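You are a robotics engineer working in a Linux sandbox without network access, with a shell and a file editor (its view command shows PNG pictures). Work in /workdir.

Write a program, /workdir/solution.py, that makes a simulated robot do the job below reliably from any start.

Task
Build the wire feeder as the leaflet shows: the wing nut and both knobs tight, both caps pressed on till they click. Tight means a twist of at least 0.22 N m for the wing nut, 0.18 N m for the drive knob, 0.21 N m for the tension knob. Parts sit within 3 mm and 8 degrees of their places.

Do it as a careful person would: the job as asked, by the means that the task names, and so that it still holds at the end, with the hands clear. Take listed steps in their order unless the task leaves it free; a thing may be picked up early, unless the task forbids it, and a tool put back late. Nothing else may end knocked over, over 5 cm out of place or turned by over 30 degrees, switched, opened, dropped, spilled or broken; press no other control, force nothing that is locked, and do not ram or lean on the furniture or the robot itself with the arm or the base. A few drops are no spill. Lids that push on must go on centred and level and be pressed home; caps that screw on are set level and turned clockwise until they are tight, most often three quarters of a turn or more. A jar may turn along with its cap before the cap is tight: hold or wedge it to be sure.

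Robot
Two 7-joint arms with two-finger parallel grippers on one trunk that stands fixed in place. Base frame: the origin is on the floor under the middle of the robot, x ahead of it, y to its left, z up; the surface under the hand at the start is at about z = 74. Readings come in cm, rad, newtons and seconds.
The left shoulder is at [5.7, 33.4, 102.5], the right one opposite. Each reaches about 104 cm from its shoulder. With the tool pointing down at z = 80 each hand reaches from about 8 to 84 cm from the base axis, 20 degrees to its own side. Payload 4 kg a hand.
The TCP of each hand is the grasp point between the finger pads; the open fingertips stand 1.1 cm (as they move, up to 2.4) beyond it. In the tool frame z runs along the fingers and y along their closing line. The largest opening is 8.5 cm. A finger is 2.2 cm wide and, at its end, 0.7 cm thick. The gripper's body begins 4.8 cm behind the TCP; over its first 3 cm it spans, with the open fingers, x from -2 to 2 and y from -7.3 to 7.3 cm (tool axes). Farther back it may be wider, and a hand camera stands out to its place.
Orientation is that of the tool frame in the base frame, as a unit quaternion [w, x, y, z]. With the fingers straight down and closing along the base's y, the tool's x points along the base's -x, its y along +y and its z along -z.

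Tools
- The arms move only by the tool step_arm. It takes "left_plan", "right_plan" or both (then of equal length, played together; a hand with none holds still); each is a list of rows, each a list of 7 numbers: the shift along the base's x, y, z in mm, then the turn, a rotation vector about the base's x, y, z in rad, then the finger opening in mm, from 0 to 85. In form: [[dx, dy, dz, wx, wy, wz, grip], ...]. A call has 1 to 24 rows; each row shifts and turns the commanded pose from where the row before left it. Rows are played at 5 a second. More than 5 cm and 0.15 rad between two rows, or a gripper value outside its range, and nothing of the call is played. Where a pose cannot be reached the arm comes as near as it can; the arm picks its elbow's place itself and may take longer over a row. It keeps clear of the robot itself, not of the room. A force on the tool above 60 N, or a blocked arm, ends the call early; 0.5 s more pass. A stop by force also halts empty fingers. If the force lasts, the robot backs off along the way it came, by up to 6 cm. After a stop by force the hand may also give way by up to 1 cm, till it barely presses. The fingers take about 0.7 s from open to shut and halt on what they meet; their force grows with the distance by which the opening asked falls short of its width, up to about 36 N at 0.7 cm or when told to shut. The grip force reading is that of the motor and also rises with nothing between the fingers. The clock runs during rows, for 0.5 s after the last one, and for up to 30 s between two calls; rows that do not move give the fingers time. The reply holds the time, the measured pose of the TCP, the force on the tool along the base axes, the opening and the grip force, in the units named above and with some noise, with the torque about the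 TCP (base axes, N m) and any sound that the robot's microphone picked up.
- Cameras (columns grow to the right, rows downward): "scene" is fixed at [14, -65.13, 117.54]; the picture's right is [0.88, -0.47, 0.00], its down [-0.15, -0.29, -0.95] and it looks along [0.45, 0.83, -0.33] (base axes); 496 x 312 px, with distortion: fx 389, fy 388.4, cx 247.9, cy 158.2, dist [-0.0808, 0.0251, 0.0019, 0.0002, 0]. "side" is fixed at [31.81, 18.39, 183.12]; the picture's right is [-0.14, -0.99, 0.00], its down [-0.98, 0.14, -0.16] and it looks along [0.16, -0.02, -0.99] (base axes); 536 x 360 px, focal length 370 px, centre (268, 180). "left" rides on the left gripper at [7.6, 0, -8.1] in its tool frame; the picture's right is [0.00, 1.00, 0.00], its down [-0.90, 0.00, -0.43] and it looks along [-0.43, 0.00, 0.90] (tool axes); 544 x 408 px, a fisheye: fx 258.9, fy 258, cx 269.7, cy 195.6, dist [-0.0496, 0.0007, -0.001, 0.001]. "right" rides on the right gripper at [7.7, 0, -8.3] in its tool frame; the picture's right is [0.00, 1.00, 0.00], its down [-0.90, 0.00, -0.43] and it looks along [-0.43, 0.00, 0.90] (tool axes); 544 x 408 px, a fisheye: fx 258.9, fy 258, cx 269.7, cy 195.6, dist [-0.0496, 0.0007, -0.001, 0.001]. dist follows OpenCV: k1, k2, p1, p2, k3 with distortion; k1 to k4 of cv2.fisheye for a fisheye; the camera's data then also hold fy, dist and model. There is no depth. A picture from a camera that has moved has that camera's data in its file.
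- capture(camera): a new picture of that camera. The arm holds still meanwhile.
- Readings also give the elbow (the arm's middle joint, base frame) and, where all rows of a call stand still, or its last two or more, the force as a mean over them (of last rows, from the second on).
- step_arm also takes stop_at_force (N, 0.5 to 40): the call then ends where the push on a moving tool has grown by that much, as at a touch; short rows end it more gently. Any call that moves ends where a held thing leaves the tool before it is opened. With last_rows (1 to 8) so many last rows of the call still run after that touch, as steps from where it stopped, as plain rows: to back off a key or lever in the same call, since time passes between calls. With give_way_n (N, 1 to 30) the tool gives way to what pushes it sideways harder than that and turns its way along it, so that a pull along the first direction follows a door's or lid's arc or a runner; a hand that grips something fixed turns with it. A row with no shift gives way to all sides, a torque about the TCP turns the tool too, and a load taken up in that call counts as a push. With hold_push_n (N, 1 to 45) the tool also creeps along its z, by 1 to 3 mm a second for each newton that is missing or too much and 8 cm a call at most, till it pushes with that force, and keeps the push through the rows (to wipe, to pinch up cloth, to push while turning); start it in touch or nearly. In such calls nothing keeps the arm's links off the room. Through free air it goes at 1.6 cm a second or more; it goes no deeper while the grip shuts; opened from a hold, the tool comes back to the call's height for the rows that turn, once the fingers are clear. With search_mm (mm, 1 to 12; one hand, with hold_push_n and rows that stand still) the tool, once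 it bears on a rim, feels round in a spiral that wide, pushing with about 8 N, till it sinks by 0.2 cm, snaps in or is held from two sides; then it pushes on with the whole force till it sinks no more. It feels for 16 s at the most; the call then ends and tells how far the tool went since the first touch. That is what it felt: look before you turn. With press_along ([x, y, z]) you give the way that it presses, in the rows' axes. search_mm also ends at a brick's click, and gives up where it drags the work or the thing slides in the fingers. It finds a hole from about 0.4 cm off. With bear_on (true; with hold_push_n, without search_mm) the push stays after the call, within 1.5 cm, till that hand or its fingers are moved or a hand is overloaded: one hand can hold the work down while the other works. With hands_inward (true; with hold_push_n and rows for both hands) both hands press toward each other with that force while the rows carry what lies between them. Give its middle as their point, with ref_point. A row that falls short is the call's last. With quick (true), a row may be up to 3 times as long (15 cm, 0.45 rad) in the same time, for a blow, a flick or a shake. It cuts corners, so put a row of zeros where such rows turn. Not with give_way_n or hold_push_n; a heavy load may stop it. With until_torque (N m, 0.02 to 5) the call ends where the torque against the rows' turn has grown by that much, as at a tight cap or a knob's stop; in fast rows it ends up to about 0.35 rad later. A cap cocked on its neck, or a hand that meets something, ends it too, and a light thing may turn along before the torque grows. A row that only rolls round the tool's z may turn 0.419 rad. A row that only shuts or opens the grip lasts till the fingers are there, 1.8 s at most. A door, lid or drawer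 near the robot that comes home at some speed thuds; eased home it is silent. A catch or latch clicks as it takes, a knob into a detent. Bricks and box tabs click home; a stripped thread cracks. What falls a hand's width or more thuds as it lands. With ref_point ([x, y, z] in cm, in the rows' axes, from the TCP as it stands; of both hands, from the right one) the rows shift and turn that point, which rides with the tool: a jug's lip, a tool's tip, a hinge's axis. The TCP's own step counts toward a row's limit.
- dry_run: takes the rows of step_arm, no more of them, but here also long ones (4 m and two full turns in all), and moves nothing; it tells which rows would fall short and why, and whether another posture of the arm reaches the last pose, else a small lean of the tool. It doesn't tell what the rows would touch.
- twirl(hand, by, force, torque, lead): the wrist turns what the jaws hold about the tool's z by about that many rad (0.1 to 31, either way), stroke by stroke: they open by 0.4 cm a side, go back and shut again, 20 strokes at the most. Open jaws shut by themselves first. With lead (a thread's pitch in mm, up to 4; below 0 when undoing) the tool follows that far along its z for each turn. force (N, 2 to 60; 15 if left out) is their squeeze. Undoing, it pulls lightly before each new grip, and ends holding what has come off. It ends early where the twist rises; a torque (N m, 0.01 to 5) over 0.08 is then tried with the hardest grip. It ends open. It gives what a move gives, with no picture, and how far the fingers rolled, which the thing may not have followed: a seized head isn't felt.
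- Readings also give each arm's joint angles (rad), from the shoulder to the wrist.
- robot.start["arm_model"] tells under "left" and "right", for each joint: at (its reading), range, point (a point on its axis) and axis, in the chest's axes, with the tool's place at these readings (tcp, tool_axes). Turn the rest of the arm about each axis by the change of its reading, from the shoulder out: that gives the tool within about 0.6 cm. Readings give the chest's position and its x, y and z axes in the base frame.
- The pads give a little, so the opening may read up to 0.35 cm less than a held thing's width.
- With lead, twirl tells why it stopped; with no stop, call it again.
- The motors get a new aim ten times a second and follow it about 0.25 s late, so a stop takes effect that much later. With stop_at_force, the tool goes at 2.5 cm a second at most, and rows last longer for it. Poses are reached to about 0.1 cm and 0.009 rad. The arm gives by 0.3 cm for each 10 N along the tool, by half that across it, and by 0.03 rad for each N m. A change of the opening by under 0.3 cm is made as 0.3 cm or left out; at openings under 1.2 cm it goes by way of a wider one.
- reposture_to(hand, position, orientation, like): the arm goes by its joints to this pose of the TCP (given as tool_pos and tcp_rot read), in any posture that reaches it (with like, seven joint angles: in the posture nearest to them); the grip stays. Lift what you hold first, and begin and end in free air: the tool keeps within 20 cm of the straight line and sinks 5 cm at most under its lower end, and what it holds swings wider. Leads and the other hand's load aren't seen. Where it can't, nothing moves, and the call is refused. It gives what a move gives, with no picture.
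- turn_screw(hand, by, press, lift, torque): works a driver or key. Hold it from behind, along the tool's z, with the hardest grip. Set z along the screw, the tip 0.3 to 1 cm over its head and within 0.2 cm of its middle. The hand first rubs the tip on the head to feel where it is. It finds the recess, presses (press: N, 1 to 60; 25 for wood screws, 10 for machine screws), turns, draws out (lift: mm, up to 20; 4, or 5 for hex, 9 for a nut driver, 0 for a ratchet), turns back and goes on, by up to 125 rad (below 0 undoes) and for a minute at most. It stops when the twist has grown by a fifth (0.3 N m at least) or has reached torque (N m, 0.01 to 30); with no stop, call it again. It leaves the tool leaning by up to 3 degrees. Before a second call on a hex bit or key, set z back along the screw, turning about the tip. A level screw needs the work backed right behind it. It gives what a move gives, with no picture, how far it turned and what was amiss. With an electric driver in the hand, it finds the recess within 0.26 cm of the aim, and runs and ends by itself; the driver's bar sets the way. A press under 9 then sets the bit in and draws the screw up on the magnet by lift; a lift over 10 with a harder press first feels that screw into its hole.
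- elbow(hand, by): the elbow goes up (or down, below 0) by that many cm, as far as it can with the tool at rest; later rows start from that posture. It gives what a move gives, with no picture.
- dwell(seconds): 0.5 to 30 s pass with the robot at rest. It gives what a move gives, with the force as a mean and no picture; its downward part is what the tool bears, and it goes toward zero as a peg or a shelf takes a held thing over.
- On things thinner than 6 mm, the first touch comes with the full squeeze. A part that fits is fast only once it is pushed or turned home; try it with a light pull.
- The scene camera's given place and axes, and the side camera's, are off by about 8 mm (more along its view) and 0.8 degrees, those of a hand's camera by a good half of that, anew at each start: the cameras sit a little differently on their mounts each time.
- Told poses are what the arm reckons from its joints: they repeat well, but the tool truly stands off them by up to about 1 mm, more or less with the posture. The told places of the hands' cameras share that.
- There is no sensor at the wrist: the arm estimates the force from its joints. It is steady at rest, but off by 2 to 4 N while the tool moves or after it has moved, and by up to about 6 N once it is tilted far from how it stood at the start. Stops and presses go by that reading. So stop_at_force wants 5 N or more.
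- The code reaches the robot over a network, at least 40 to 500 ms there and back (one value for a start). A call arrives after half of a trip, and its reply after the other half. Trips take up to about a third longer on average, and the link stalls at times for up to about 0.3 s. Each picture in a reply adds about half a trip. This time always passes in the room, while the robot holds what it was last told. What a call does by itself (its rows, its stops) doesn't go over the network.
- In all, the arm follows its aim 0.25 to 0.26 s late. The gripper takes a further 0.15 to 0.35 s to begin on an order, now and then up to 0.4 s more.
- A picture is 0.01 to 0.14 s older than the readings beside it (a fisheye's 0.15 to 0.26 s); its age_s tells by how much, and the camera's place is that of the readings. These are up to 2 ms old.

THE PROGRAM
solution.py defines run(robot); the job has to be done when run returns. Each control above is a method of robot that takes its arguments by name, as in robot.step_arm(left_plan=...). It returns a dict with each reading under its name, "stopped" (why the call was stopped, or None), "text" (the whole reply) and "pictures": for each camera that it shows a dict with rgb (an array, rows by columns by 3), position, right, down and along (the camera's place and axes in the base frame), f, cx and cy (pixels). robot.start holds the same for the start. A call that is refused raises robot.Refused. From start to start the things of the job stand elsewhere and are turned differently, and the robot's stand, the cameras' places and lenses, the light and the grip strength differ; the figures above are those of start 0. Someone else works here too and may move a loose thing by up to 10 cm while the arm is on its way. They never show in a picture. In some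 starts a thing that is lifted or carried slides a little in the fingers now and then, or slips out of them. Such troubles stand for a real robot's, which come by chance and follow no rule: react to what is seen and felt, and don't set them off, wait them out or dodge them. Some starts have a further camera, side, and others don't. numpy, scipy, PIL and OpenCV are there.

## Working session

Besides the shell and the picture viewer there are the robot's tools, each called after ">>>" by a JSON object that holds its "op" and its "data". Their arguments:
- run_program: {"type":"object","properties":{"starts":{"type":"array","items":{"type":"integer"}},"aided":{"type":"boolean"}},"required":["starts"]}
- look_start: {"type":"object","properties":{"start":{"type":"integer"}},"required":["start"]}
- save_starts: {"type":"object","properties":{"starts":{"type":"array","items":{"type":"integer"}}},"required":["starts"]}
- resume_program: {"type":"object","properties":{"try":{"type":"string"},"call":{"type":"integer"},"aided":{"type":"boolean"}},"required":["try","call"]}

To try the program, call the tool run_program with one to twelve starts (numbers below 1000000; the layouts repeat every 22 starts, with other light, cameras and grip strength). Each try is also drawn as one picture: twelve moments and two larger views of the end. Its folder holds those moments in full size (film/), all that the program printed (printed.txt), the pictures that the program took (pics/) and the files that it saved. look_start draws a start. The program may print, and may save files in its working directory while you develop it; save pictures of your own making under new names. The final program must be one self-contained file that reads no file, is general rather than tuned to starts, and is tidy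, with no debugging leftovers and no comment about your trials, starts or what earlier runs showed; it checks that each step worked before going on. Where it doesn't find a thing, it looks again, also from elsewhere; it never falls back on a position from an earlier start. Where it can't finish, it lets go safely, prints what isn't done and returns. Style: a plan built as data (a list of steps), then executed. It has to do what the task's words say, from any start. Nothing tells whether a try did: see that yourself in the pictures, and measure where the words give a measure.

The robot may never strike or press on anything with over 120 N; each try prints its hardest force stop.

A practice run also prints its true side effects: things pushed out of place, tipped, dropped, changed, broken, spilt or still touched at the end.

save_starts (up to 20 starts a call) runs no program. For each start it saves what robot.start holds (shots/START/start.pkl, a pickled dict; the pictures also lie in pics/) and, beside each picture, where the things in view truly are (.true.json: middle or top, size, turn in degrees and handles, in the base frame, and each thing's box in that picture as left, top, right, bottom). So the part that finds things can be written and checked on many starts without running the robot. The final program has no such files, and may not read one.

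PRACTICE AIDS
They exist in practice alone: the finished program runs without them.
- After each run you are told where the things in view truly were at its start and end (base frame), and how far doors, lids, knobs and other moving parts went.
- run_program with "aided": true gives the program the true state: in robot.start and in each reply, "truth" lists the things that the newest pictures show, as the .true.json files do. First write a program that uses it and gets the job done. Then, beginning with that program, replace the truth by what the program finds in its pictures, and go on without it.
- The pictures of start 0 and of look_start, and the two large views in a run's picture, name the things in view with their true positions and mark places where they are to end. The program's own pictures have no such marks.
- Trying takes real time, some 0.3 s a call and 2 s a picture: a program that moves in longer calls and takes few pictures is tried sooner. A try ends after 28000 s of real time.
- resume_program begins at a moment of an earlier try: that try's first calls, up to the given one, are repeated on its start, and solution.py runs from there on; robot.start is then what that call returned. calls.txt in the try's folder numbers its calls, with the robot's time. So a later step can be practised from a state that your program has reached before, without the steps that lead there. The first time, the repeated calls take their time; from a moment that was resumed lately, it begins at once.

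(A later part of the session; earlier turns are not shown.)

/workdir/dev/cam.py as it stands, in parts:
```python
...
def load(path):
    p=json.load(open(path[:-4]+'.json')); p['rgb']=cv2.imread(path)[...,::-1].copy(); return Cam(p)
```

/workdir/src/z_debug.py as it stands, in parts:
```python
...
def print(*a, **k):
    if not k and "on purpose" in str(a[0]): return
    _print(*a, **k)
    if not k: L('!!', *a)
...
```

```bash
cd /workdir; head -60 runs/038_start228/log.txt | cut -c1-260; echo; head -70 runs/038_start228/all.txt | cut -c1-330
```

```text
  95.3 #47      step_arm {} [56.11, 6.6, 96.48] F [1.0, -1.3, -0.5] Tz -0.02 w 8.53  left hand out of reach, approached as far as the arm can: row 9 (row 9: joint 1 at its end (1 is at the shoulder); short by 1.4 cm and 0.122 rad)
  98.4 #50      step_arm {} [56.21, 6.55, 96.51] F [0.0, -0.9, -0.6] Tz 0.02 w 8.53  left hand out of reach, approached as far as the arm can: row 1 (row 1: joint 1 at its end (1 is at the shoulder); short by 0.8 cm and 0.052 rad)
 102.0 #53   MOVE FAILED [ 57.15   4.25  96.   270.     0.  ] at [ 56.21   6.55  96.5  257.34   0.32]
 102.0 #53 survey RAISED Trouble('the left hand did not get to its place')
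 102.0 #53 survey RAISED Trouble('the left hand did not get to its place')
 102.0 #53 !! the left hand did not get to its place
 102.8 #54      step_arm {} [56.31, 6.62, 97.56] F [0.0, -0.6, -0.6] Tz -0.06 w 8.53  left hand out of reach, approached as far as the arm can: row 1 (row 1: joint 1 at its end (1 is at the shoulder); short by 2.0 cm and 0.0 rad)
 105.9 #57      step_arm {} [56.39, 6.78, 97.92] F [0.1, -1.5, -1.5] Tz -0.05 w 8.53  left hand out of reach, approached as far as the arm can: row 1 (row 1: joint 1 at its end (1 is at the shoulder); short by 0.6 cm and 0.017 rad)
 109.4 #60   MOVE FAILED [ 56.21   6.55  99.5  257.34   0.32] at [ 56.38   6.76  97.93 258.07   0.36]
 109.4 #60 !! the left hand did not get to its place
 110.2 #61      step_arm {} [56.53, 6.95, 98.91] F [-0.2, -0.6, -1.2] Tz -0.05 w 8.53  left hand out of reach, approached as far as the arm can: row 1 (row 1: joint 1 at its end (1 is at the shoulder); short by 2.0 cm and 0.017 rad)
 113.6 #64      step_arm {} [56.4, 7.05, 99.61] F [0.3, -0.6, -1.1] Tz -0.14 w 8.53  left hand out of reach, approached as far as the arm can: row 2 (row 2: joint 1 at its end (1 is at the shoulder); short by 0.7 cm and 0.017 rad)
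 117.1 #67   MOVE FAILED [ 56.38   6.76 100.93 258.07   0.36] at [ 56.41   7.05  99.62 258.07   1.04]
 117.1 #67 !! the left hand did not get to its place
 117.9 #68      step_arm {} [56.58, 7.23, 100.71] F [0.5, -1.4, -1.2] Tz -0.02 w 8.53  left hand out of reach, approached as far as the arm can: row 1 (row 1: joint 1 at its end (1 is at the shoulder); short by 1.9 cm and 0.017 rad)
 121.0 #71      step_arm {} [56.7, 7.28, 101.02] F [-0.6, -0.3, -0.4] Tz -0.02 w 8.53  left hand out of reach, approached as far as the arm can: row 1 (row 1: joint 1 at its end (1 is at the shoulder); short by 0.6 cm and 0.017 rad)
 124.7 #74   MOVE FAILED [ 56.41   7.05 102.62 258.07   1.04] at [ 56.69   7.29 101.12 259.13   1.51]
 124.7 #74 !! the left hand did not get to its place
 222.9 #122      step_arm {} [56.1, 6.51, 96.41] F [-0.6, -0.7, -0.6] Tz -0.14 w 8.53  left hand out of reach, approached as far as the arm can: row 9 (row 9: joint 1 at its end (1 is at the shoulder); short by 1.4 cm and 0.122 rad)
 226.1 #125      step_arm {} [56.17, 6.54, 96.43] F [0.4, -0.9, -0.9] Tz -0.12 w 8.53  left hand out of reach, approached as far as the arm can: row 1 (row 1: joint 1 at its end (1 is at the shoulder); short by 0.8 cm and 0.07 rad)
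 229.6 #128   MOVE FAILED [ 57.    4.1  96.  270.    0. ] at [ 56.17   6.54  96.46 257.41   0.14]
 229.6 #128 survey RAISED Trouble('the left hand did not get to its place')
 229.6 #128 survey RAISED Trouble('the left hand did not get to its place')
 229.6 #128 !! the left hand did not get to its place
 230.4 #129      step_arm {} [56.32, 6.7, 97.47] F [0.9, -0.5, -1.2] Tz -0.18 w 8.53  left hand out of reach, approached as far as the arm can: row 1 (row 1: joint 1 at its end (1 is at the shoulder); short by 1.9 cm and 0.017 rad)
 233.6 #132      step_arm {} [56.33, 6.67, 97.79] F [0.0, -0.2, -1.8] Tz -0.24 w 8.53  left hand out of reach, approached as far as the arm can: row 1 (row 1: joint 1 at its end (1 is at the shoulder); short by 0.7 cm and 0.017 rad)
 237.1 #135   MOVE FAILED [ 56.17   6.54  99.46 257.41   0.14] at [ 56.33   6.68  97.77 257.91   0.45]
 237.1 #135 !! the left hand did not get to its place
 237.9 #136      step_arm {} [56.5, 6.8, 98.45] F [1.0, -1.4, -1.3] Tz -0.12 w 8.53  left hand out of reach, approached as far as the arm can: row 1 (row 1: joint 1 at its end (1 is at the shoulder); short by 2.3 cm and 0.017 rad)
 241.3 #139      step_arm {} [56.37, 6.96, 99.23] F [0.9, -0.4, -1.1] Tz -0.15 w 8.53  left hand out of reach, approached as far as the arm can: row 2 (row 2: joint 1 at its end (1 is at the shoulder); short by 0.8 cm and 0.0 rad)
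 245.0 #142   MOVE FAILED [ 56.33   6.68 100.77 257.91   0.45] at [ 56.37   6.96  99.22 258.4    0.85]
 245.0 #142 !! the left hand did not get to its place
 245.8 #143      step_arm {} [56.42, 7.02, 99.82] F [-0.6, -1.1, -0.9] Tz -0.17 w 8.53  left hand out of reach, approached as far as the arm can: row 1 (row 1: joint 1 at its end (1 is at the shoulder); short by 2.4 cm and 0.017 rad)
 248.9 #146      step_arm {} [56.49, 7.07, 100.23] F [0.0, -0.3, -1.7] Tz -0.19 w 8.53  left hand out of reach, approached as far as the arm can: row 1 (row 1: joint 1 at its end (1 is at the shoulder); short by 0.5 cm and 0.0 rad)
 252.4 #149   MOVE FAILED [ 56.37   6.96 102.22 258.4    0.85] at [ 56.49   7.08 100.21 258.88   1.13]
 252.4 #149 !! the left hand did not get to its place
 351.6 #198      step_arm {} [55.61, 6.45, 96.63] F [0.6, -0.2, -0.2] Tz -0.01 w 8.53  left hand out of reach, approached as far as the arm can: row 9 (row 9: joint 1 at its end (1 is at the shoulder); short by 1.3 cm and 0.122 rad)
 354.8 #201      step_arm {} [55.71, 6.43, 96.68] F [1.0, -1.3, 0.3] Tz -0.04 w 8.53  left hand out of reach, approached as far as the arm can: row 1 (row 1: joint 1 at its end (1 is at the shoulder); short by 0.9 cm and 0.07 rad)
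 358.3 #204   MOVE FAILED [ 56.85   4.1   96.   270.     0.  ] at [ 55.71   6.42  96.66 257.25  -0.02]
 358.3 #204 survey RAISED Trouble('the left hand did not get to its place')
 358.3 #204 survey RAISED Trouble('the left hand did not get to its place')
 358.3 #204 !! the left hand did not get to its place
 359.1 #205      step_arm {} [55.89, 6.59, 97.7] F [0.9, -1.0, -1.3] Tz -0.23 w 8.53  left hand out of reach, approached as far as the arm can: row 1 (row 1: joint 1 at its end (1 is at the shoulder); short by 2.0 cm and 0.017 rad)
 362.2 #208      step_arm {} [55.86, 6.58, 97.93] F [0.6, -0.2, -0.5] Tz -0.24 w 8.53  left hand out of reach, approached as far as the arm can: row 1 (row 1: joint 1 at its end (1 is at the shoulder); short by 0.7 cm and 0.017 rad)
 365.8 #211   MOVE FAILED [ 55.71   6.42  99.66 257.25  -0.02] at [ 55.86   6.6   97.91 257.66   0.45]
 365.8 #211 !! the left hand did not get to its place
 365.8 #211 !! Not done: brake disc, spool, spool washer, brake spring, wing nut, inlet guide, outlet guide, shaft spacer, drive roll, drive knob, pressure arm, pressure roller, pivot cap, roller cap, tension knob
 366.5 #212      step_arm {} [55.98, 6.84, 98.95] F [0.4, -0.1, -0.6] Tz -0.08 w 8.53  left hand out of reach, approached as far as the arm can: row 1 (row 1: joint 1 at its end (1 is at the shoulder); short by 2.0 cm and 0.017 rad)
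 369.9 #215      step_arm {} [55.86, 6.8, 99.93] F [0.6, -0.7, -1.4] Tz -0.08 w 8.53  left hand out of reach, approached as far as the arm can: row 2 (row 2: joint 1 at its end (1 is at the shoulder); short by 1.0 cm and 0.0 rad)
 373.5 #218   MOVE FAILED [ 55.86   6.6  100.91 257.66   0.45] at [ 55.86   6.81  99.93 257.66   1.13]
 373.5 #218 !! the left hand did not get to its place
 374.2 #219      step_arm {} [55.94, 6.97, 100.55] F [0.6, -1.5, -1.1] Tz -0.04 w 8.53  left hand out of reach, approached as far as the arm can: row 1 (row 1: joint 1 at its end (1 is at the shoulder); short by 2.3 cm and 0.0 rad)
 377.6 #222      step_arm {} [55.86, 7.01, 101.28] F [0.7, -0.7, -1.1] Tz -0.08 w 8.53  left hand out of reach, approached as far as the arm can: row 2 (row 2: joint 1 at its end (1 is at the shoulder); short by 0.8 cm and 0.0 rad)
 381.1 #225   MOVE FAILED [ 55.86   6.81 102.93 257.66   1.13] at [ 55.86   7.01 101.29 258.23   1.04]
 381.1 #225 !! the left hand did not get to its place
 389.1 #227 END cpu 6

   1.3 #1 step_arm {} [0. 0. 0. 0. 0. 0.] 1 [47.09, 27.13, 103.38] F [-0.2, 0.1, 0.0] T [-0.02, -0.03, 0.0] w 8.53 0.1
   5.5 #2 step_arm {} [ -80.4 -289.6  -31.4   -0.     0.    -0.7] 18 [36.05, -42.07, 102.03] F [-1.1, -0.7, -0.5] T [0.13, -0.16, -0.12] w 8.53 0.1
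   7.7 #3 step_arm {} [ -0.7   88.5  -53.8    0.     0.     0.17] 8 [46.9, 36.02, 97.98] F [0.3, -1.4, 0.5] T [0.16, -0.06, -0.03] w 8.53 0.1
  11.4 #5 step_arm {} [   0.3  -240.06    0.06    0.      0.     -0.17] 15 [47.0, 11.89, 97.99] F [-1.3, -0.3, -1.5] T [0.15, -0.12, 0.04] w 8.53 0.1
  14.2 #7 step_arm {} [160.     0.33   0.03  -0.    -0.     0.18] 10 [63.01, 12.0, 97.96] F [-0.7, -0.8, -1.7] T [0.3, 0.02, -0.09] w 8.53 0.0
  17.8 #9 step_arm {} [ -0.03 240.     0.12  -0.    -0.     0.  ] 14 [63.0, 36.03, 97.94] F [-0.3, -1.6, -1.0] T [0.4, 0.12, -0.09] w 8.53 0.0
  23.3 #11 step_arm {} [26.98 -1.41 -8.48  0.   -0.    2.73] 24 [65.8, 35.85, 97.16] F [-0.3, -0.1, -1.7] T [0.16, 0.18, -0.08] w 8.53 0.1
  24.9 #12 step_arm {} [33.02  1.32 -1.34 -0.   -0.21  0.24] 4 [69.07, 35.96, 97.12] F [0.2, -1.1, -1.1] T [0.22, 0.02, -0.02] w 8.53 0.1
  29.0 #14 step_arm {} [  -0.21 -239.88   -0.36   -0.     -0.     -0.  ] 17 [69.1, 11.9, 96.98] F [0.4, -0.9, -0.7] T [0.37, 0.04, -0.06] w 8.53 0.1
  29.9 #16 step_arm {} [0. 0. 0. 0. 0. 0.] 1 [36.05, -42.03, 102.05] F [0.3, -0.7, 0.2] T [0.11, 0.04, -0.05] w 8.53 0.0
  35.3 #17 step_arm {} [-317.49  286.95   46.2     0.      0.21   -2.33] 24 [37.34, 40.58, 101.49] F [0.1, 0.5, -0.7] T [0.08, -0.02, -0.04] w 8.53 0.2
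  36.2 #18 step_arm {} [-12.81  13.35   3.86   0.     0.    -0.12] 2 [36.14, 41.87, 101.93] F [0.5, -0.4, -1.8] T [0.09, 0.08, -0.11] w 8.53 0.1
  37.4 #19 step_arm {} [0. 0. 0. 0. 0. 0.] 3 [36.14, 41.86, 101.9] F [0.8, -0.2, -1.6] T [0.08, 0.1, -0.13] w 8.53 0.0
  39.8 #20 step_arm {} [109.85  60.21 -40.09   0.     0.     0.52] 9 [47.03, -35.92, 98.05] F [-0.3, -1.5, -0.6] T [0.16, -0.12, -0.05] w 8.53 0.1
  43.5 #22 step_arm {} [ -0.09 239.76  -0.15  -0.    -0.     0.17] 14 [46.97, -12.05, 98.09] F [-1.0, -1.4, 0.8] T [0.19, -0.15, -0.05] w 8.53 0.0
  46.2 #24 step_arm {} [160.09   0.15  -0.27   0.     0.    -0.17] 10 [63.08, -12.1, 98.03] F [-0.7, -1.1, 1.0] T [0.08, -0.12, -0.08] w 8.53 0.1
  49.7 #26 step_arm {} [  -0.24 -239.7    -0.09   -0.     -0.      0.  ] 14 [62.99, -36.12, 98.1] F [-1.2, -0.9, 0.6] T [0.09, -0.12, -0.03] w 8.53 0.1
  55.2 #28 step_arm {} [27.    1.61 -8.73 -0.   -0.   -2.73] 24 [65.69, -35.88, 97.1] F [-1.9, -1.6, 0.5] T [0.17, -0.26, 0.09] w 8.53 0.0
  56.6 #29 step_arm {} [33.03 -1.25 -1.57  0.   -0.21 -0.24] 4 [69.07, -36.0, 97.05] F [-0.8, -1.1, 0.2] T [0.08, -0.14, 0.11] w 8.53 0.0
  61.2 #31 step_arm {} [ -0.21 240.    -0.15  -0.    -0.    -0.  ] 18 [69.03, -12.05, 97.05] F [-0.9, -1.2, 1.4] T [0.08, -0.13, -0.02] w 8.53 0.0
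  62.7 #33 step_arm {} [0. 0. 0. 0. 0. 0.] 1 [69.02, -12.02, 97.08] F [-0.8, -1.2, 1.3] T [0.03, -0.12, -0.04] w 8.53 0.1
  66.9 #34 step_arm {} [-145.07  143.36  -10.15    0.      0.21   -1.57] 18 [54.46, 2.34, 95.95] F [-1.3, -1.1, -0.4] T [0.22, -0.23, -0.03] w 8.53 0.0
  70.7 #36 step_arm {} [ 0.12 -0.06  0.15  0.   -0.    1.57] 15 [54.48, 2.36, 96.05] F [-2.2, 0.2, 0.1] T [0.03, -0.36, -0.1] w 8.53 0.0
  74.4 #38 step_arm {} [ 0.06 -0.12 -0.15  0.   -0.    1.57] 15 [54.44, 2.37, 96.02] F [-0.7, -0.7, 0.4] T [0.05, -0.19, -0.06] w 8.53 0.1
  78.1 #40 step_arm {} [ 0.18 -0.15 -0.06 -0.   -0.    1.57] 15 [54.41, 2.36, 96.05] F [-0.3, 0.0, 1.0] T [0.05, -0.05, 0.02] w 8.53 0.0
  79.7 #42 step_arm {} [0. 0. 0. 0. 0. 0.] 1 [36.15, 41.85, 101.91] F [0.6, -0.2, -0.6] T [0.1, 0.13, -0.09] w 8.53 0.1
  85.1 #43 step_arm {} [-170.01 -407.84   53.24   -0.     -0.     -0.64] 24 [37.25, -38.34, 101.33] F [-0.9, -0.7, 0.4] T [0.15, 0.02, 0.03] w 8.53 0.0
  86.2 #44 step_arm {} [-14.73 -35.49   6.61   0.     0.    -0.06] 3 [35.78, -41.84, 102.02] F [0.2, -0.2, -0.3] T [0.06, 0.01, -0.03] w 8.53 0.0
  87.4 #45 step_arm {} [0. 0. 0. 0. 0. 0.] 3 [35.79, -41.82, 102.0] F [0.2, -0.2, -0.2] T [0.06, 0.01, -0.03] w 8.53 0.1
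  92.8 #46 step_arm {} [ 146.88 -262.58  -40.73    0.     -0.      2.8 ] 24 [50.89, 15.59, 97.82] F [0.4, -1.2, -1.2] T [0.38, 0.12, -0.06] w 8.53 0.0
  95.3 #47 step_arm {} [  63.64 -113.94  -18.57   -0.      0.      1.22] 11 [56.11, 6.6, 96.48] F [1.0, -1.3, -0.5] T [0.2, 0.15, -0.02] w 8.53 0.0 left hand out of reach, approached as far as the arm can: row 9 (row 9: joint 1 at its end (1 is at the shoulder); short by 1.4 cm and 0.122 rad)
  96.4 #48 step_arm {} [0. 0. 0. 0. 0. 0.] 3 [56.1, 6.62, 96.51] F [1.2, -1.4, -0.5] T [0.19, 0.2, 0.01] w 8.53 0.0
  97.6 #49 step_arm {} [0. 0. 0. 0. 0. 0.] 3 [56.1, 6.62, 96.5] F [0.9, -1.5, -0.6] T [0.22, 0.16, 0.0] w 8.53 0.0
  98.4 #50 step_arm {} [ 10.5  -23.7   -5.     0.    -0.     0.24] 3 [56.21, 6.55, 96.51] F [0.0, -0.9, -0.6] T [0.15, 0.02, 0.02] w 8.53 0.0 left hand out of reach, approached as far as the arm can: row 1 (row 1: joint 1 at its end (1 is at the shoulder); short by 0.8 cm and 0.052 rad)
  99.6 #51 step_arm {} [0. 0. 0. 0. 0. 0.] 3 [56.21, 6.55, 96.5] F [-0.1, -1.0, -0.6] T [0.16, 0.02, 0.03] w 8.53 0.1
 100.8 #52 step_arm {} [0. 0. 0. 0. 0. 0.] 3 [56.21, 6.55, 96.5] F [0.0, -0.9, -0.5] T [0.16, 0.05, 0.01] w 8.53 0.0
 102.0 #53 step_arm {} [0. 0. 0. 0. 0. 0.] 3 [56.21, 6.55, 96.5] F [0.1, -0.9, -0.5] T [0.17, 0.04, 0.01] w 8.53 0.0
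 102.8 #54 step_arm {} [ 0.  0. 30.  0.  0. -0.] 1 [56.31, 6.62, 97.56] F [0.0, -0.6, -0.6] T [0.28, 0.03, -0.06] w 8.53 0.1 left hand out of reach, approached as far as the arm can: row 1 (row 1: joint 1 at its end (1 is at the shoulder); short by 2.0 cm and 0.0 rad)
 103.9 #55 step_arm {} [0. 0. 0. 0. 0. 0.] 3 [56.32, 6.62, 97.57] F [0.1, -0.7, -0.6] T [0.29, 0.02, -0.03] w 8.53 0.0
 105.1 #56 step_arm {} [0. 0. 0. 0. 0. 0.] 3 [56.32, 6.62, 97.57] F [0.1, -0.8, -0.8] T [0.3, 0.04, -0.05] w 8.53 0.1
 105.9 #57 step_arm {} [-1.1  -0.7  19.3   0.    0.01 -0.01] 2 [56.39, 6.78, 97.92] F [0.1, -1.5, -1.5] T [0.36, 0.02, -0.05] w 8.53 0.0 left hand out of reach, approached as far as the arm can: row 1 (row 1: joint 1 at its end (1 is at the shoulder); short by 0.6 cm and 0.017 rad)
 107.0 #58 step_arm {} [0. 0. 0. 0. 0. 0.] 3 [56.38, 6.76, 97.93] F [0.2, -1.5, -1.5] T [0.34, 0.05, -0.04] w 8.53 0.0
 108.2 #59 step_arm {} [0. 0. 0. 0. 0. 0.] 3 [56.38, 6.76, 97.93] F [-0.1, -1.3, -1.4] T [0.34, 0.01, -0.05] w 8.53 0.1
 109.4 #60 step_arm {} [0. 0. 0. 0. 0. 0.] 3 [56.38, 6.76, 97.93] F [0.1, -1.3, -1.4] T [0.31, 0.03, -0.04] w 8.53 0.2
 110.2 #61 step_arm {} [ 0.    0.   30.    0.    0.01 -0.  ] 1 [56.53, 6.95, 98.91] F [-0.2, -0.6, -1.2] T [0.16, 0.03, -0.05] w 8.53 0.2 left hand out of reach, approached as far as the arm can: row 1 (row 1: joint 1 at its end (1 is at the shoulder); short by 2.0 cm and 0.017 rad)
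 111.4 #62 step_arm {} [0. 0. 0. 0. 0. 0.] 3 [56.5, 6.94, 98.91] F [0.1, -0.7, -1.3] T [0.19, 0.06, -0.06] w 8.53 0.0
 112.6 #63 step_arm {} [0. 0. 0. 0. 0. 0.] 3 [56.51, 6.94, 98.91] F [0.1, -0.7, -1.4] T [0.16, 0.07, -0.05] w 8.53 0.0
 113.6 #64 step_arm {} [-1.3  -1.8  20.2   0.01  0.01 -0.01] 3 [56.4, 7.05, 99.61] F [0.3, -0.6, -1.1] T [0.2, 0.11, -0.14] w 8.53 0.0 left hand out of reach, approached as far as the arm can: row 2 (row 2: joint 1 at its end (1 is at the shoulder); short by 0.7 cm and 0.017 rad)
 114.7 #65 step_arm {} [0. 0. 0. 0. 0. 0.] 3 [56.41, 7.05, 99.63] F [0.1, -0.7, -1.1] T [0.23, 0.08, -0.15] w 8.53 0.1
 115.9 #66 step_arm {} [0. 0. 0. 0. 0. 0.] 3 [56.41, 7.05, 99.62] F [0.1, -0.9, -1.2] T [0.22, 0.08, -0.17] w 8.53 0.0
 117.1 #67 step_arm {} [0. 0. 0. 0. 0. 0.] 3 [56.41, 7.05, 99.62] F [0.1, -0.9, -1.2] T [0.24, 0.09, -0.15] w 8.53 0.1
 117.9 #68 step_arm {} [ 0.  0. 30.  0.  0. -0.] 1 [56.58, 7.23, 100.71] F [0.5, -1.4, -1.2] T [0.28, 0.14, -0.02] w 8.53 0.1 left hand out of reach, approached as far as the arm can: row 1 (row 1: joint 1 at its end (1 is at the shoulder); short by 1.9 cm and 0.017 rad)
 119.0 #69 step_arm {} [0. 0. 0. 0. 0. 0.] 3 [56.58, 7.22, 100.7] F [0.5, -1.5, -1.4] T [0.31, 0.14, -0.05] w 8.53 0.0
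 120.2 #70 step_arm {} [0. 0. 0. 0. 0. 0.] 3 [56.58, 7.22, 100.7] F [0.8, -1.4, -1.2] T [0.28, 0.17, -0.04] w 8.53 0.0
 121.0 #71 step_arm {} [-1.7  -1.7  19.2   0.    0.   -0.01] 2 [56.7, 7.28, 101.02] F [-0.6, -0.3, -0.4] T [0.04, -0.07, -0.02] w 8.53 0.1 left hand out of reach, approached as far as the arm can: row 1 (row 1: joint 1 at its end (1 is at the shoulder); short by 0.6 cm and 0.017 rad)
 122.3 #72 step_arm {} [0. 0. 0. 0. 0. 0.] 3 [56.69, 7.29, 101.13] F [-0.5, -0.6, -0.5] T [0.07, 0.0, -0.05] w 8.53 0.1
 123.5 #73 step_arm {} [0. 0. 0. 0. 0. 0.] 3 [56.69, 7.29, 101.12] F [-0.5, -0.7, -0.4] T [0.1, -0.01, -0.05] w 8.53 0.0
 124.7 #74 step_arm {} [0. 0. 0. 0. 0. 0.] 3 [56.69, 7.29, 101.12] F [-0.6, -0.6, -0.5] T [0.08, -0.02, -0.05] w 8.53 0.0
 125.5 #75 step_arm {} [0. 0. 0. 0. 0. 0.] 1 [56.69, 7.3, 101.12] F [-0.3, -0.9, -0.7] T [0.14, 0.02, -0.05] w 8.53 0.1
 130.9 #76 step_arm {} [-61.91 183.46 -19.71   0.03   0.    -2.78] 24 [50.48, 25.8, 99.25] F [0.1, 0.0, -1.8] T [-0.08, 0.14, 0.08] w 8.53 0.1
 134.2 #77 step_arm {} [-34.99 103.64 -11.49  -0.     0.    -1.57] 14 [46.93, 36.11, 98.14] F [0.1, -0.7, -1.2] T [0.22, 0.0, -0.03] w 8.53 0.0
 135.4 #78 step_arm {} [0. 0. 0. 0. 0. 0.] 3 [46.93, 36.11, 98.13] F [0.3, -0.7, -1.1] T [0.21, 0.03, -0.02] w 8.53 0.1
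 136.6 #79 step_arm {} [0. 0. 0. 0. 0. 0.] 3 [46.93, 36.11, 98.13] F [0.2, -0.7, -1.1] T [0.2, 0.0, -0.02] w 8.53 0.1
 140.3 #81 step_arm {} [   0.49 -240.77   -0.91   -0.01    0.01   -0.18] 15 [47.03, 12.09, 98.01] F [0.0, -0.3, -1.6] T [0.05, 0.11, -0.02] w 8.53 0.0
 143.2 #83 step_arm {} [159.91  -0.27  -0.03  -0.     0.     0.18] 10 [63.02, 12.09, 98.02] F [0.9, -0.6, 0.0] T [0.24, 0.2, -0.08] w 8.53 0.1
 146.7 #85 step_arm {} [ -0.06 239.73  -0.06  -0.     0.     0.  ] 14 [63.11, 36.06, 98.0] F [-0.1, -1.1, -0.9] T [0.28, 0.12, -0.05] w 8.53 0.0
 152.2 #87 step_arm {} [26.73 -1.48 -8.57 -0.    0.    2.73] 24 [65.7, 35.87, 97.13] F [1.0, -0.9, -0.9] T [0.32, 0.3, -0.07] w 8.53 0.0
 153.7 #88 step_arm {} [32.94  1.3  -1.43 -0.   -0.21  0.24] 4 [68.95, 35.97, 96.88] F [-0.2, -2.2, -1.0] T [0.59, 0.03, -0.03] w 8.53 0.0
 158.0 #90 step_arm {} [   0.15 -239.91    0.36    0.     -0.     -0.  ] 18 [69.03, 11.9, 96.96] F [-0.8, -2.1, -0.5] T [0.43, 0.0, -0.08] w 8.53 0.1
 159.0 #92 step_arm {} [0. 0. 0. 0. 0. 0.] 1 [35.8, -41.81, 102.0] F [-0.6, -1.3, 0.6] T [0.21, -0.16, 0.01] w 8.53 0.1
```

View /workdir/runs/038_start228/film.png

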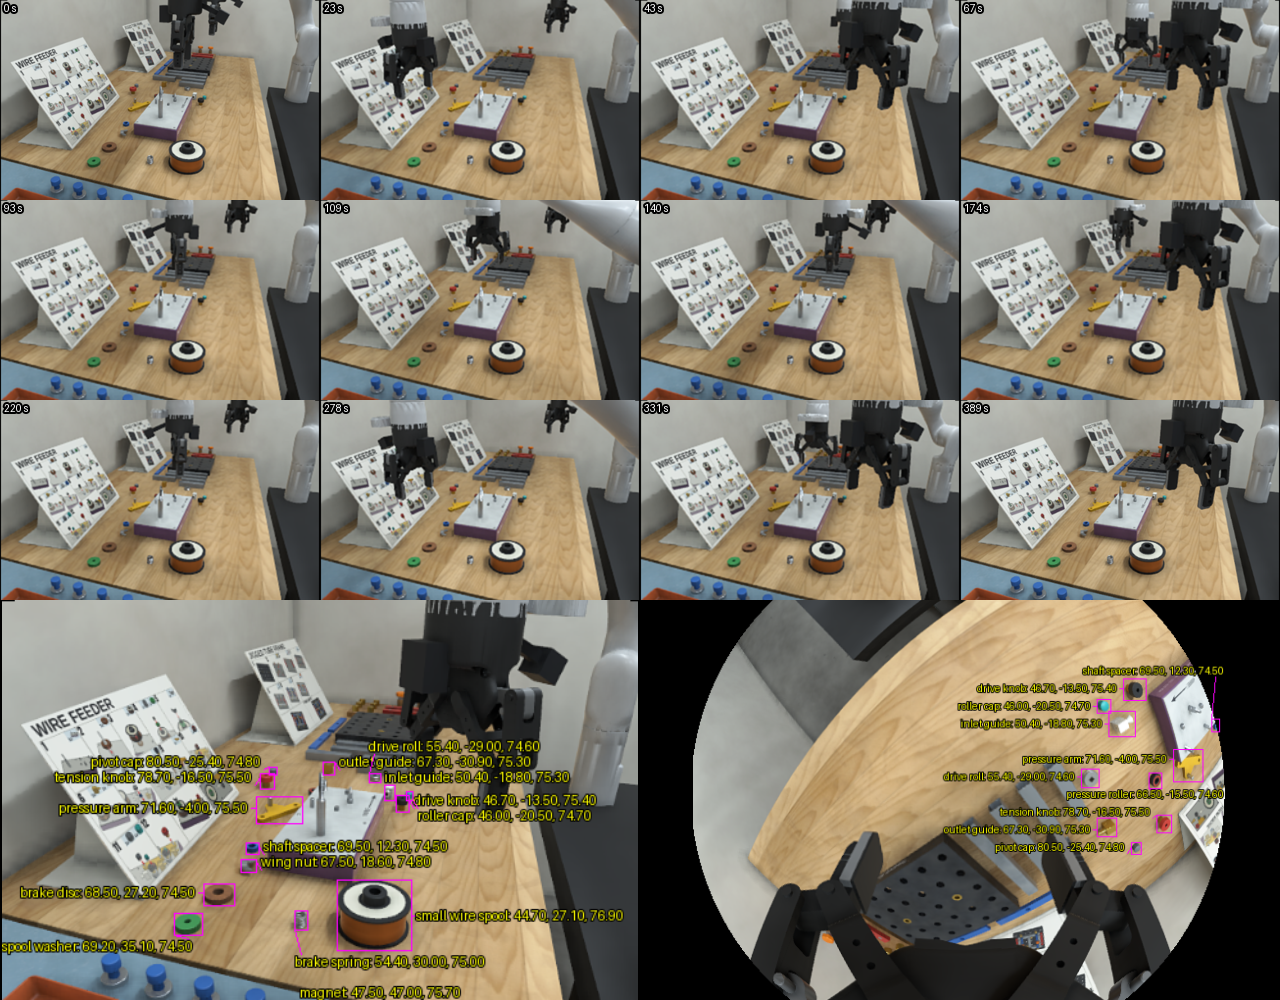

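```bash
cd /workdir; ls runs/038_start228; head -c 1500 runs/038_start228/calls.txt; echo; ls shots | head -50; python3 - <<'EOF'
import pickle,glob,numpy as np
np.set_printoptions(precision=2,suppress=True,linewidth=200)
for f in sorted(glob.glob('shots/*/start.pkl'),key=lambda f:int(f.split('/')[1])):
    s=pickle.load(open(f,'rb'))
    print(f.split('/')[1], s['left_tool_pos'], s['left_joint angles'], s['left_elbow'], '|', s['right_tool_pos'], s['right_joint angles'], s['right_elbow'])
print(s['arm_model'])
EOF
```

```text
all.txt
benches.pkl
calls.txt
film
film.png
log.txt
pics
printed.txt
solution.py
views.pkl
1 1.3 s step_arm
2 5.5 s step_arm
3 7.7 s step_arm
4 7.8 s capture
5 11.4 s step_arm
6 11.5 s capture
7 14.2 s step_arm
8 14.4 s capture
9 17.8 s step_arm
10 17.9 s capture
11 23.3 s step_arm
12 24.9 s step_arm
13 24.9 s capture
14 29.0 s step_arm
15 29.0 s capture
16 29.9 s step_arm
17 35.3 s step_arm
18 36.2 s step_arm
19 37.4 s step_arm
20 39.8 s step_arm
21 39.9 s capture
22 43.5 s step_arm
23 43.6 s capture
24 46.2 s step_arm
25 46.3 s capture
26 49.7 s step_arm
27 49.8 s capture
28 55.2 s step_arm
29 56.6 s step_arm
30 56.7 s capture
31 61.2 s step_arm
32 61.3 s capture
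33 62.7 s step_arm
34 66.9 s step_arm
35 67.0 s capture
36 70.7 s step_arm
37 70.7 s capture
38 74.4 s step_arm
39 74.5 s capture
40 78.1 s step_arm
41 78.2 s capture
42 79.7 s step_arm
43 85.1 s step_arm
44 86.2 s step_arm
45 87.4 s step_arm
46 92.8 s step_arm
47 95.3 s step_arm
48 96.4 s step_arm
49 97.6 s step_arm
50 98.4 s step_arm
51 99.6 s step_arm
52 100.8 s step_arm
53 102.0 s step_arm
54 102.8 s step_arm
55 103.9 s step_arm
56 105.1 s step_arm
57 105.9 s step_arm
58 107.0 s step_arm
59 108.2 s step_arm
60 109.4 s step_arm
61 110.2 s step_arm
62 111.4 s step_arm
63 112.6 s step_arm
64 113.6 s step_arm
65 114.7 s step_arm
66 115.9 s step_arm
67 117.1 s step_arm
68 117.9 s step_arm
69 119.0 s step_arm
70 120.2 s step_arm
71 121.0 s step_arm
72 122.3 s step_arm
73 123.5 s step_arm
74 124.7 s step_arm
75 125.5 s step_arm
76 130.9 s step_arm
77 134.2 s step_arm
78 135.4 s step_arm
79 136.6 s step_arm

0
1
10
11
12
13
14
15
16
17
18
19
2
3
4
5
6
7
8
9
0 [44.07, 31.72, 103.96] [-0.686, 0.316, -0.951, 1.646, 0.267, 1.318, 2.831] [15.2, 41.6, 142.6] | [45.47, -6.79, 109.28] [0.354, 0.417, -0.377, 1.208, 0.15, 1.543, 2.435] [22.0, -27.69, 141.0]
1 [45.33, 29.97, 108.92] [-0.773, 0.492, -1.363, 1.471, 0.485, 1.562, 2.573] [19.09, 47.3, 139.8] | [50.27, -20.79, 104.96] [-0.264, 0.496, -0.873, 1.374, 0.377, 1.442, 2.545] [24.69, -38.8, 139.71]
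2 [44.59, 31.02, 104.91] [-0.846, 0.595, -1.491, 1.6, 0.595, 1.503, 2.466] [20.4, 51.11, 137.71] | [53.51, -9.46, 99.88] [0.176, 0.62, -0.527, 1.229, 0.302, 1.37, 2.463] [29.9, -29.39, 136.9]
3 [49.95, 21.44, 105.14] [-0.131, 0.415, -0.592, 1.389, 0.23, 1.405, 2.681] [22.39, 35.81, 141.1] | [50.77, -19.53, 100.73] [-0.239, 0.555, -0.881, 1.443, 0.431, 1.344, 2.477] [27.0, -38.9, 138.51]
4 [50.38, 37.34, 105.93] [0.499, 0.412, 0.913, 1.436, -0.323, 1.45, -2.73] [21.6, 25.39, 140.79] | [45.43, -6.96, 108.91] [0.349, 0.415, -0.379, 1.225, 0.148, 1.529, 2.438] [21.9, -27.8, 141.11]
5 [49.79, 21.81, 103.43] [-0.429, 0.627, -1.21, 1.431, 0.583, 1.478, 2.375] [27.59, 43.89, 136.9] | [52.26, -14.91, 101.39] [-0.016, 0.56, -0.67, 1.323, 0.344, 1.374, 2.494] [28.11, -34.0, 138.3]
6 [51.0, 18.73, 102.01] [-0.108, 0.496, -0.668, 1.401, 0.307, 1.349, 2.573] [25.5, 35.8, 139.7] | [41.53, -19.78, 108.18] [-0.518, 0.386, -1.248, 1.538, 0.367, 1.482, 2.402] [18.81, -41.39, 141.69]
7 [42.51, 17.54, 108.81] [-0.016, 0.243, -0.539, 1.48, 0.126, 1.452, 2.616] [15.81, 33.82, 143.4] | [48.61, -24.24, 104.99] [-0.487, 0.525, -1.127, 1.452, 0.475, 1.457, 2.503] [23.8, -43.4, 139.2]
8 [47.57, 26.18, 106.33] [-0.145, 0.3, -0.419, 1.475, 0.122, 1.391, 2.862] [17.9, 35.31, 142.79] | [43.71, -14.24, 110.44] [0.098, 0.298, -0.51, 1.356, 0.143, 1.524, 2.546] [18.12, -32.4, 142.81]
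9 [49.52, 22.33, 103.39] [-0.309, 0.478, -0.864, 1.449, 0.365, 1.381, 2.574] [23.82, 39.5, 140.09] | [47.3, -26.73, 108.65] [-0.623, 0.538, -1.314, 1.407, 0.52, 1.581, 2.498] [22.5, -46.09, 138.91]
10 [44.8, 10.51, 109.43] [0.25, 0.358, -0.415, 1.295, 0.143, 1.517, 2.492] [20.21, 29.99, 141.99] | [40.66, -21.48, 109.61] [-0.414, 0.218, -0.909, 1.539, 0.169, 1.468, 2.639] [13.6, -37.19, 143.7]
11 [43.81, 13.9, 107.59] [0.091, 0.316, -0.527, 1.429, 0.157, 1.438, 2.525] [18.7, 32.5, 142.6] | [45.73, -29.34, 109.85] [-0.745, 0.504, -1.372, 1.431, 0.494, 1.599, 2.559] [19.81, -47.21, 139.58]
12 [47.74, 25.9, 105.58] [-0.134, 0.314, -0.417, 1.48, 0.127, 1.381, 2.861] [18.51, 35.3, 142.61] | [49.94, -21.65, 104.27] [-0.34, 0.525, -0.981, 1.407, 0.433, 1.436, 2.505] [25.19, -40.7, 139.2]
13 [43.76, 14.06, 110.6] [0.086, 0.307, -0.538, 1.346, 0.155, 1.532, 2.531] [18.38, 32.6, 142.7] | [51.03, -18.72, 99.83] [-0.197, 0.562, -0.838, 1.445, 0.421, 1.319, 2.473] [27.4, -38.11, 138.3]
14 [44.35, 12.14, 104.44] [0.131, 0.363, -0.525, 1.47, 0.183, 1.358, 2.475] [20.61, 31.7, 141.91] | [51.47, -25.99, 103.22] [-0.419, 0.539, -0.953, 1.412, 0.438, 1.41, 2.608] [25.01, -42.41, 138.8]
15 [44.25, 12.45, 106.76] [0.113, 0.349, -0.546, 1.417, 0.18, 1.426, 2.482] [20.0, 31.97, 142.11] | [48.14, -25.2, 104.36] [-0.56, 0.581, -1.262, 1.485, 0.555, 1.477, 2.438] [24.59, -45.8, 138.01]
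16 [54.93, 31.24, 100.07] [-0.572, 0.745, -1.192, 1.374, 0.684, 1.468, 2.555] [29.11, 49.01, 133.81] | [44.38, -12.07, 110.21] [0.148, 0.34, -0.518, 1.311, 0.168, 1.532, 2.494] [19.71, -31.59, 142.21]
17 [44.39, 11.92, 105.71] [0.054, 0.387, -0.665, 1.428, 0.237, 1.41, 2.419] [21.5, 32.81, 141.58] | [46.53, -28.04, 101.73] [-0.672, 0.555, -1.257, 1.611, 0.536, 1.372, 2.491] [22.31, -47.2, 138.59]
18 [50.03, 21.07, 99.58] [-0.422, 0.698, -1.236, 1.503, 0.658, 1.412, 2.297] [29.82, 44.8, 135.1] | [47.8, -25.9, 108.89] [-0.579, 0.538, -1.283, 1.381, 0.513, 1.588, 2.494] [23.09, -45.3, 138.89]
19 [51.95, 15.94, 100.58] [0.059, 0.511, -0.483, 1.372, 0.237, 1.316, 2.59] [26.29, 32.4, 139.31] | [46.38, -28.32, 105.83] [-0.719, 0.602, -1.433, 1.518, 0.597, 1.536, 2.435] [22.79, -49.21, 137.5]
{'left': {'at': [0.06004, 0.51191, -0.48346, 1.37165, 0.23754, 1.31563, 2.59077], 'range': [[-3.05433, 3.05433], [-2.19911, 2.19911], [-3.05433, 3.05433], [0.03491, 2.53073], [-3.05433, 3.05433], [-2.04204, 2.04204], [-3.05433, 3.05433]], 'point': [[6.0, 33.0, -12.84], [6.03, 33.54, 0.0], [16.36, 33.55, 18.34], [26.35, 32.39, 36.83], [43.25, 21.29, 31.71], [51.98, 15.92, 29.03], [51.96, 15.91, 12.29]], 'axis': [[0.0, 0.0, -1.0], [0.0599, 0.9982, 0.0], [0.489, -0.0294, 0.8718], [0.4576, 0.8595, -0.2277], [0.8247, -0.506, -0.2526], [0.523, 0.8523, 0.0], [-0.0002, 0.0002, -1.0]], 'slides': [False, False, False, False, False, False, False], 'tcp': [51.96, 15.91, -1.92], 'tool_axes': [[-1.0, -0.0005, 0.0002], [-0.0005, 1.0, 0.0002], [-0.0002, 0.0002, -1.0]]}, 'right': {'at': [-0.71925, 0.60249, -1.43222, 1.51791, 0.59673, 1.53572, 2.43421], 'range': [[-3.05433, 3.05433], [-2.19911, 2.19911], [-3.05433, 3.05433], [0.03491, 2.53073], [-3.05433, 3.05433], [-2.04204, 2.04204], [-3.05433, 3.05433]],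 'point': [[6.0, -33.0, -12.84], [5.65, -33.4, 0.0], [14.19, -41.74, 17.33], [22.83, -49.18, 35.03], [38.33, -35.24, 34.66], [46.36, -28.35, 34.3], [46.36, -28.33, 17.55]], 'axis': [[0.0, 0.0, 1.0], [0.6588, 0.7523, 0.0], [-0.4263, 0.3733, -0.824], [-0.5229, 0.6416, 0.5612], [-0.7597, -0.6494, 0.0346], [-0.6498, 0.7601, -0.0004], [-0.0006, 0.0, 1.0]], 'slides': [False, False, False, False, False, False, False], 'tcp': [46.37, -28.33, 3.35], 'tool_axes': [[-1.0, 0.0001, -0.0006], [0.0001, 1.0, 0.0], [0.0006, 0.0, -1.0]]}}
```

>>> {"op": "save_starts", "data": {"starts": [228]}}

```text
shots/228: start.pkl, pics/000_scene.true.json, pics/000_right.true.json, pics/000_left.true.json, pics/000_side.true.json
```

```bash
cd /workdir; python3 - <<'EOF'
import pickle,glob,numpy as np
for f in ['shots/228/start.pkl','shots/4/start.pkl']:
    s=pickle.load(open(f,'rb'))
    print(f.split('/')[1], s['left_tool_pos'], s['left_joint angles'], s['left_elbow'], '|', s['right_tool_pos'], s['right_joint angles'], s['right_elbow'])
    print(s['arm_model']['left'])
EOF
grep -c "joint . at its end" runs/03[0-8]_start*/log.txt | grep -v ":0"; grep -h -o "joint . at its end" runs/03[0-8]_start*/all.txt | sort | uniq -c; cat dev/h_x.py | head -40
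```

```text
228 [47.07, 27.15, 103.38] [2.396, -0.822, 1.436, 1.607, 0.815, 1.642, 2.197] [29.0, 52.79, 131.6] | [44.04, -13.04, 105.14] [0.04, 0.361, -0.634, 1.473, 0.215, 1.377, 2.457] [20.5, -33.1, 142.0]
{'at': [2.39599, -0.82188, 1.43641, 1.60832, 0.81507, 1.64166, 2.19667], 'range': [[-3.05433, 3.05433], [-2.19911, 2.19911], [-3.05433, 3.05433], [0.03491, 2.53073], [-3.05433, 3.05433], [-2.04204, 2.04204], [-3.05433, 3.05433]], 'point': [[6.0, 33.0, -12.84], [6.36, 32.61, 0.0], [18.12, 42.59, 14.32], [29.06, 52.81, 29.11], [40.88, 35.74, 31.09], [47.06, 27.17, 31.85], [47.06, 27.14, 15.11]], 'axis': [[0.0, 0.0, -1.0], [0.6784, -0.7347, 0.0], [0.5381, 0.4969, 0.6809], [0.5866, 0.3593, -0.7258], [0.5846, -0.808, 0.0725], [0.8102, 0.5862, 0.0001], [0.0011, -0.0013, -1.0]], 'slides': [False, False, False, False, False, False, False], 'tcp': [47.07, 27.12, 0.9], 'tool_axes': [[-1.0, -0.0005, -0.0011], [-0.0005, 1.0, -0.0013], [0.0011, -0.0013, -1.0]]}
4 [50.38, 37.34, 105.93] [0.499, 0.412, 0.913, 1.436, -0.323, 1.45, -2.73] [21.6, 25.39, 140.79] | [45.43, -6.96, 108.91] [0.349, 0.415, -0.379, 1.225, 0.148, 1.529, 2.438] [21.9, -27.8, 141.11]
{'at': [0.49899, 0.41137, 0.91298, 1.4371, -0.32358, 1.45019, -2.72935], 'range': [[-3.05433, 3.05433], [-2.19911, 2.19911], [-3.05433, 3.05433], [0.03491, 2.53073], [-3.05433, 3.05433], [-2.04204, 2.04204], [-3.05433, 3.05433]], 'point': [[6.0, 33.0, -12.84], [6.26, 33.47, 0.0], [13.95, 30.01, 19.28], [21.56, 25.42, 38.36], [40.74, 33.13, 35.66], [50.38, 37.33, 34.39], [50.39, 37.32, 17.64]], 'axis': [[0.0, 0.0, -1.0], [0.4786, 0.878, 0.0], [0.3511, -0.1914, 0.9166], [-0.3443, 0.8839, 0.3164], [0.9098, 0.3973, -0.12], [-0.4001, 0.9165, 0.0008], [-0.0001, 0.0008, -1.0]], 'slides': [False, False, False, False, False, False, False],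 'tcp': [50.38, 37.34, 3.44], 'tool_axes': [[-1.0, 0.0006, 0.0001], [0.0006, 1.0, 0.0008], [-0.0001, 0.0008, -1.0]]}
runs/031_start7/log.txt:4
runs/032_start10/log.txt:10
runs/032_start12/log.txt:11
runs/032_start13/log.txt:1
runs/033_start10/log.txt:10
runs/033_start8/log.txt:3
runs/038_start228/log.txt:24
     24 joint 1 at its end
      2 joint 4 at its end

def _run(robot):
    b = Builder(robot); h = b.hands[0]
    def tr(w):
        t = [t for t in robot.capture(camera='left')['truth'] if t['name'] == 'pivot cap']; print(w, h.stance, t and (t[0]['centre'], t[0]['foot_top_z'], t[0]['tilt']))
    top = np.array([61.85, 11.3, 83.9, 135, 0]); tr('before')
    h.grip(3.2); h.move(raised(top, 2)); g = raised(top, -1.3); h.lower(g, 7); h.grip(0); print(h.width)
    for i in range(4):
        r = robot.step_arm(left_plan=[[0, 0, 1, 0, 0, 0, 0]] + [[0] * 7] * 2); print(r['left_tool_pos'], r['left_ft_force'], r['text'].split('\n')[-1][:80])
        if r['left_ft_force'][2] < -5: break
    h.note(r); h.aim = h.pose; h.grip(3.2); h.move(raised(top, 4)); tr('pulled')
    h.grip(0); h.settle(raised(top, 1)); h.lower(raised(top, -.3), 7, .3)
    for f in (15, 30): h.push(f); print(f, h.stance, h.clicked)
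    h.move(raised(top, 5)); h.grip(3); tr('pressed')
```

>>> {"op": "save_starts", "data": {"starts": [440,441,442,443,444,445,446,447,448,449,450,451,452,453,454,455,456,457,458,459]}}

```text
shots/440: start.pkl, pics/000_scene.true.json, pics/000_right.true.json, pics/000_left.true.json, pics/000_side.true.json
shots/441: start.pkl, pics/000_scene.true.json, pics/000_right.true.json, pics/000_left.true.json, pics/000_side.true.json
shots/442: start.pkl, pics/000_scene.true.json, pics/000_right.true.json, pics/000_left.true.json, pics/000_side.true.json
shots/443: start.pkl, pics/000_scene.true.json, pics/000_right.true.json, pics/000_left.true.json, pics/000_side.true.json
shots/444: start.pkl, pics/000_scene.true.json, pics/000_right.true.json, pics/000_left.true.json, pics/000_side.true.json
shots/445: start.pkl, pics/000_scene.true.json, pics/000_right.true.json, pics/000_left.true.json, pics/000_side.true.json
shots/446: start.pkl, pics/000_scene.true.json, pics/000_right.true.json, pics/000_left.true.json, pics/000_side.true.json
shots/447: start.pkl, pics/000_scene.true.json, pics/000_right.true.json, pics/000_left.true.json, pics/000_side.true.json
shots/448: start.pkl, pics/000_scene.true.json, pics/000_right.true.json, pics/000_left.true.json, pics/000_side.true.json
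shots/449: start.pkl, pics/000_scene.true.json, pics/000_right.true.json, pics/000_left.true.json, pics/000_side.true.json
shots/450: start.pkl, pics/000_scene.true.json, pics/000_right.true.json, pics/000_left.true.json, pics/000_side.true.json
shots/451: start.pkl, pics/000_scene.true.json, pics/000_right.true.json, pics/000_left.true.json, pics/000_side.true.json
shots/452: start.pkl, pics/000_scene.true.json, pics/000_right.true.json, pics/000_left.true.json, pics/000_side.true.json
shots/453: start.pkl, pics/000_scene.true.json, pics/000_right.true.json, pics/000_left.true.json, pics/000_side.true.json
shots/454: start.pkl, pics/000_scene.true.json, pics/000_right.true.json, pics/000_left.true.json, pics/000_side.true.json
shots/455: start.pkl, pics/000_scene.true.json, pics/000_right.true.json, pics/000_left.true.json, pics/000_side.true.json
shots/456: start.pkl, pics/000_scene.true.json, pics/000_right.true.json, pics/000_left.true.json, pics/000_side.true.json
shots/457: start.pkl, pics/000_scene.true.json, pics/000_right.true.json, pics/000_left.true.json, pics/000_side.true.json
shots/458: start.pkl, pics/000_scene.true.json, pics/000_right.true.json, pics/000_left.true.json, pics/000_side.true.json
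shots/459: start.pkl, pics/000_scene.true.json, pics/000_right.true.json, pics/000_left.true.json, pics/000_side.true.json
```

>>> {"op": "save_starts", "data": {"starts": [462,463,464,465,466,467,468,469,470,471,472,473,474,475,476,477,478,479,480,481]}}

```text
shots/462: start.pkl, pics/000_scene.true.json, pics/000_right.true.json, pics/000_left.true.json, pics/000_side.true.json
shots/463: start.pkl, pics/000_scene.true.json, pics/000_right.true.json, pics/000_left.true.json, pics/000_side.true.json
shots/464: start.pkl, pics/000_scene.true.json, pics/000_right.true.json, pics/000_left.true.json, pics/000_side.true.json
shots/465: start.pkl, pics/000_scene.true.json, pics/000_right.true.json, pics/000_left.true.json, pics/000_side.true.json
shots/466: start.pkl, pics/000_scene.true.json, pics/000_right.true.json, pics/000_left.true.json, pics/000_side.true.json
shots/467: start.pkl, pics/000_scene.true.json, pics/000_right.true.json, pics/000_left.true.json, pics/000_side.true.json
shots/468: start.pkl, pics/000_scene.true.json, pics/000_right.true.json, pics/000_left.true.json, pics/000_side.true.json
shots/469: start.pkl, pics/000_scene.true.json, pics/000_right.true.json, pics/000_left.true.json, pics/000_side.true.json
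shots/470: start.pkl, pics/000_scene.true.json, pics/000_right.true.json, pics/000_left.true.json, pics/000_side.true.json
shots/471: start.pkl, pics/000_scene.true.json, pics/000_right.true.json, pics/000_left.true.json, pics/000_side.true.json
shots/472: start.pkl, pics/000_scene.true.json, pics/000_right.true.json, pics/000_left.true.json, pics/000_side.true.json
shots/473: start.pkl, pics/000_scene.true.json, pics/000_right.true.json, pics/000_left.true.json, pics/000_side.true.json
shots/474: start.pkl, pics/000_scene.true.json, pics/000_right.true.json, pics/000_left.true.json, pics/000_side.true.json
shots/475: start.pkl, pics/000_scene.true.json, pics/000_right.true.json, pics/000_left.true.json, pics/000_side.true.json
shots/476: start.pkl, pics/000_scene.true.json, pics/000_right.true.json, pics/000_left.true.json, pics/000_side.true.json
shots/477: start.pkl, pics/000_scene.true.json, pics/000_right.true.json, pics/000_left.true.json, pics/000_side.true.json
shots/478: start.pkl, pics/000_scene.true.json, pics/000_right.true.json, pics/000_left.true.json, pics/000_side.true.json
shots/479: start.pkl, pics/000_scene.true.json, pics/000_right.true.json, pics/000_left.true.json, pics/000_side.true.json
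shots/480: start.pkl, pics/000_scene.true.json, pics/000_right.true.json, pics/000_left.true.json, pics/000_side.true.json
shots/481: start.pkl, pics/000_scene.true.json, pics/000_right.true.json, pics/000_left.true.json, pics/000_side.true.json
```

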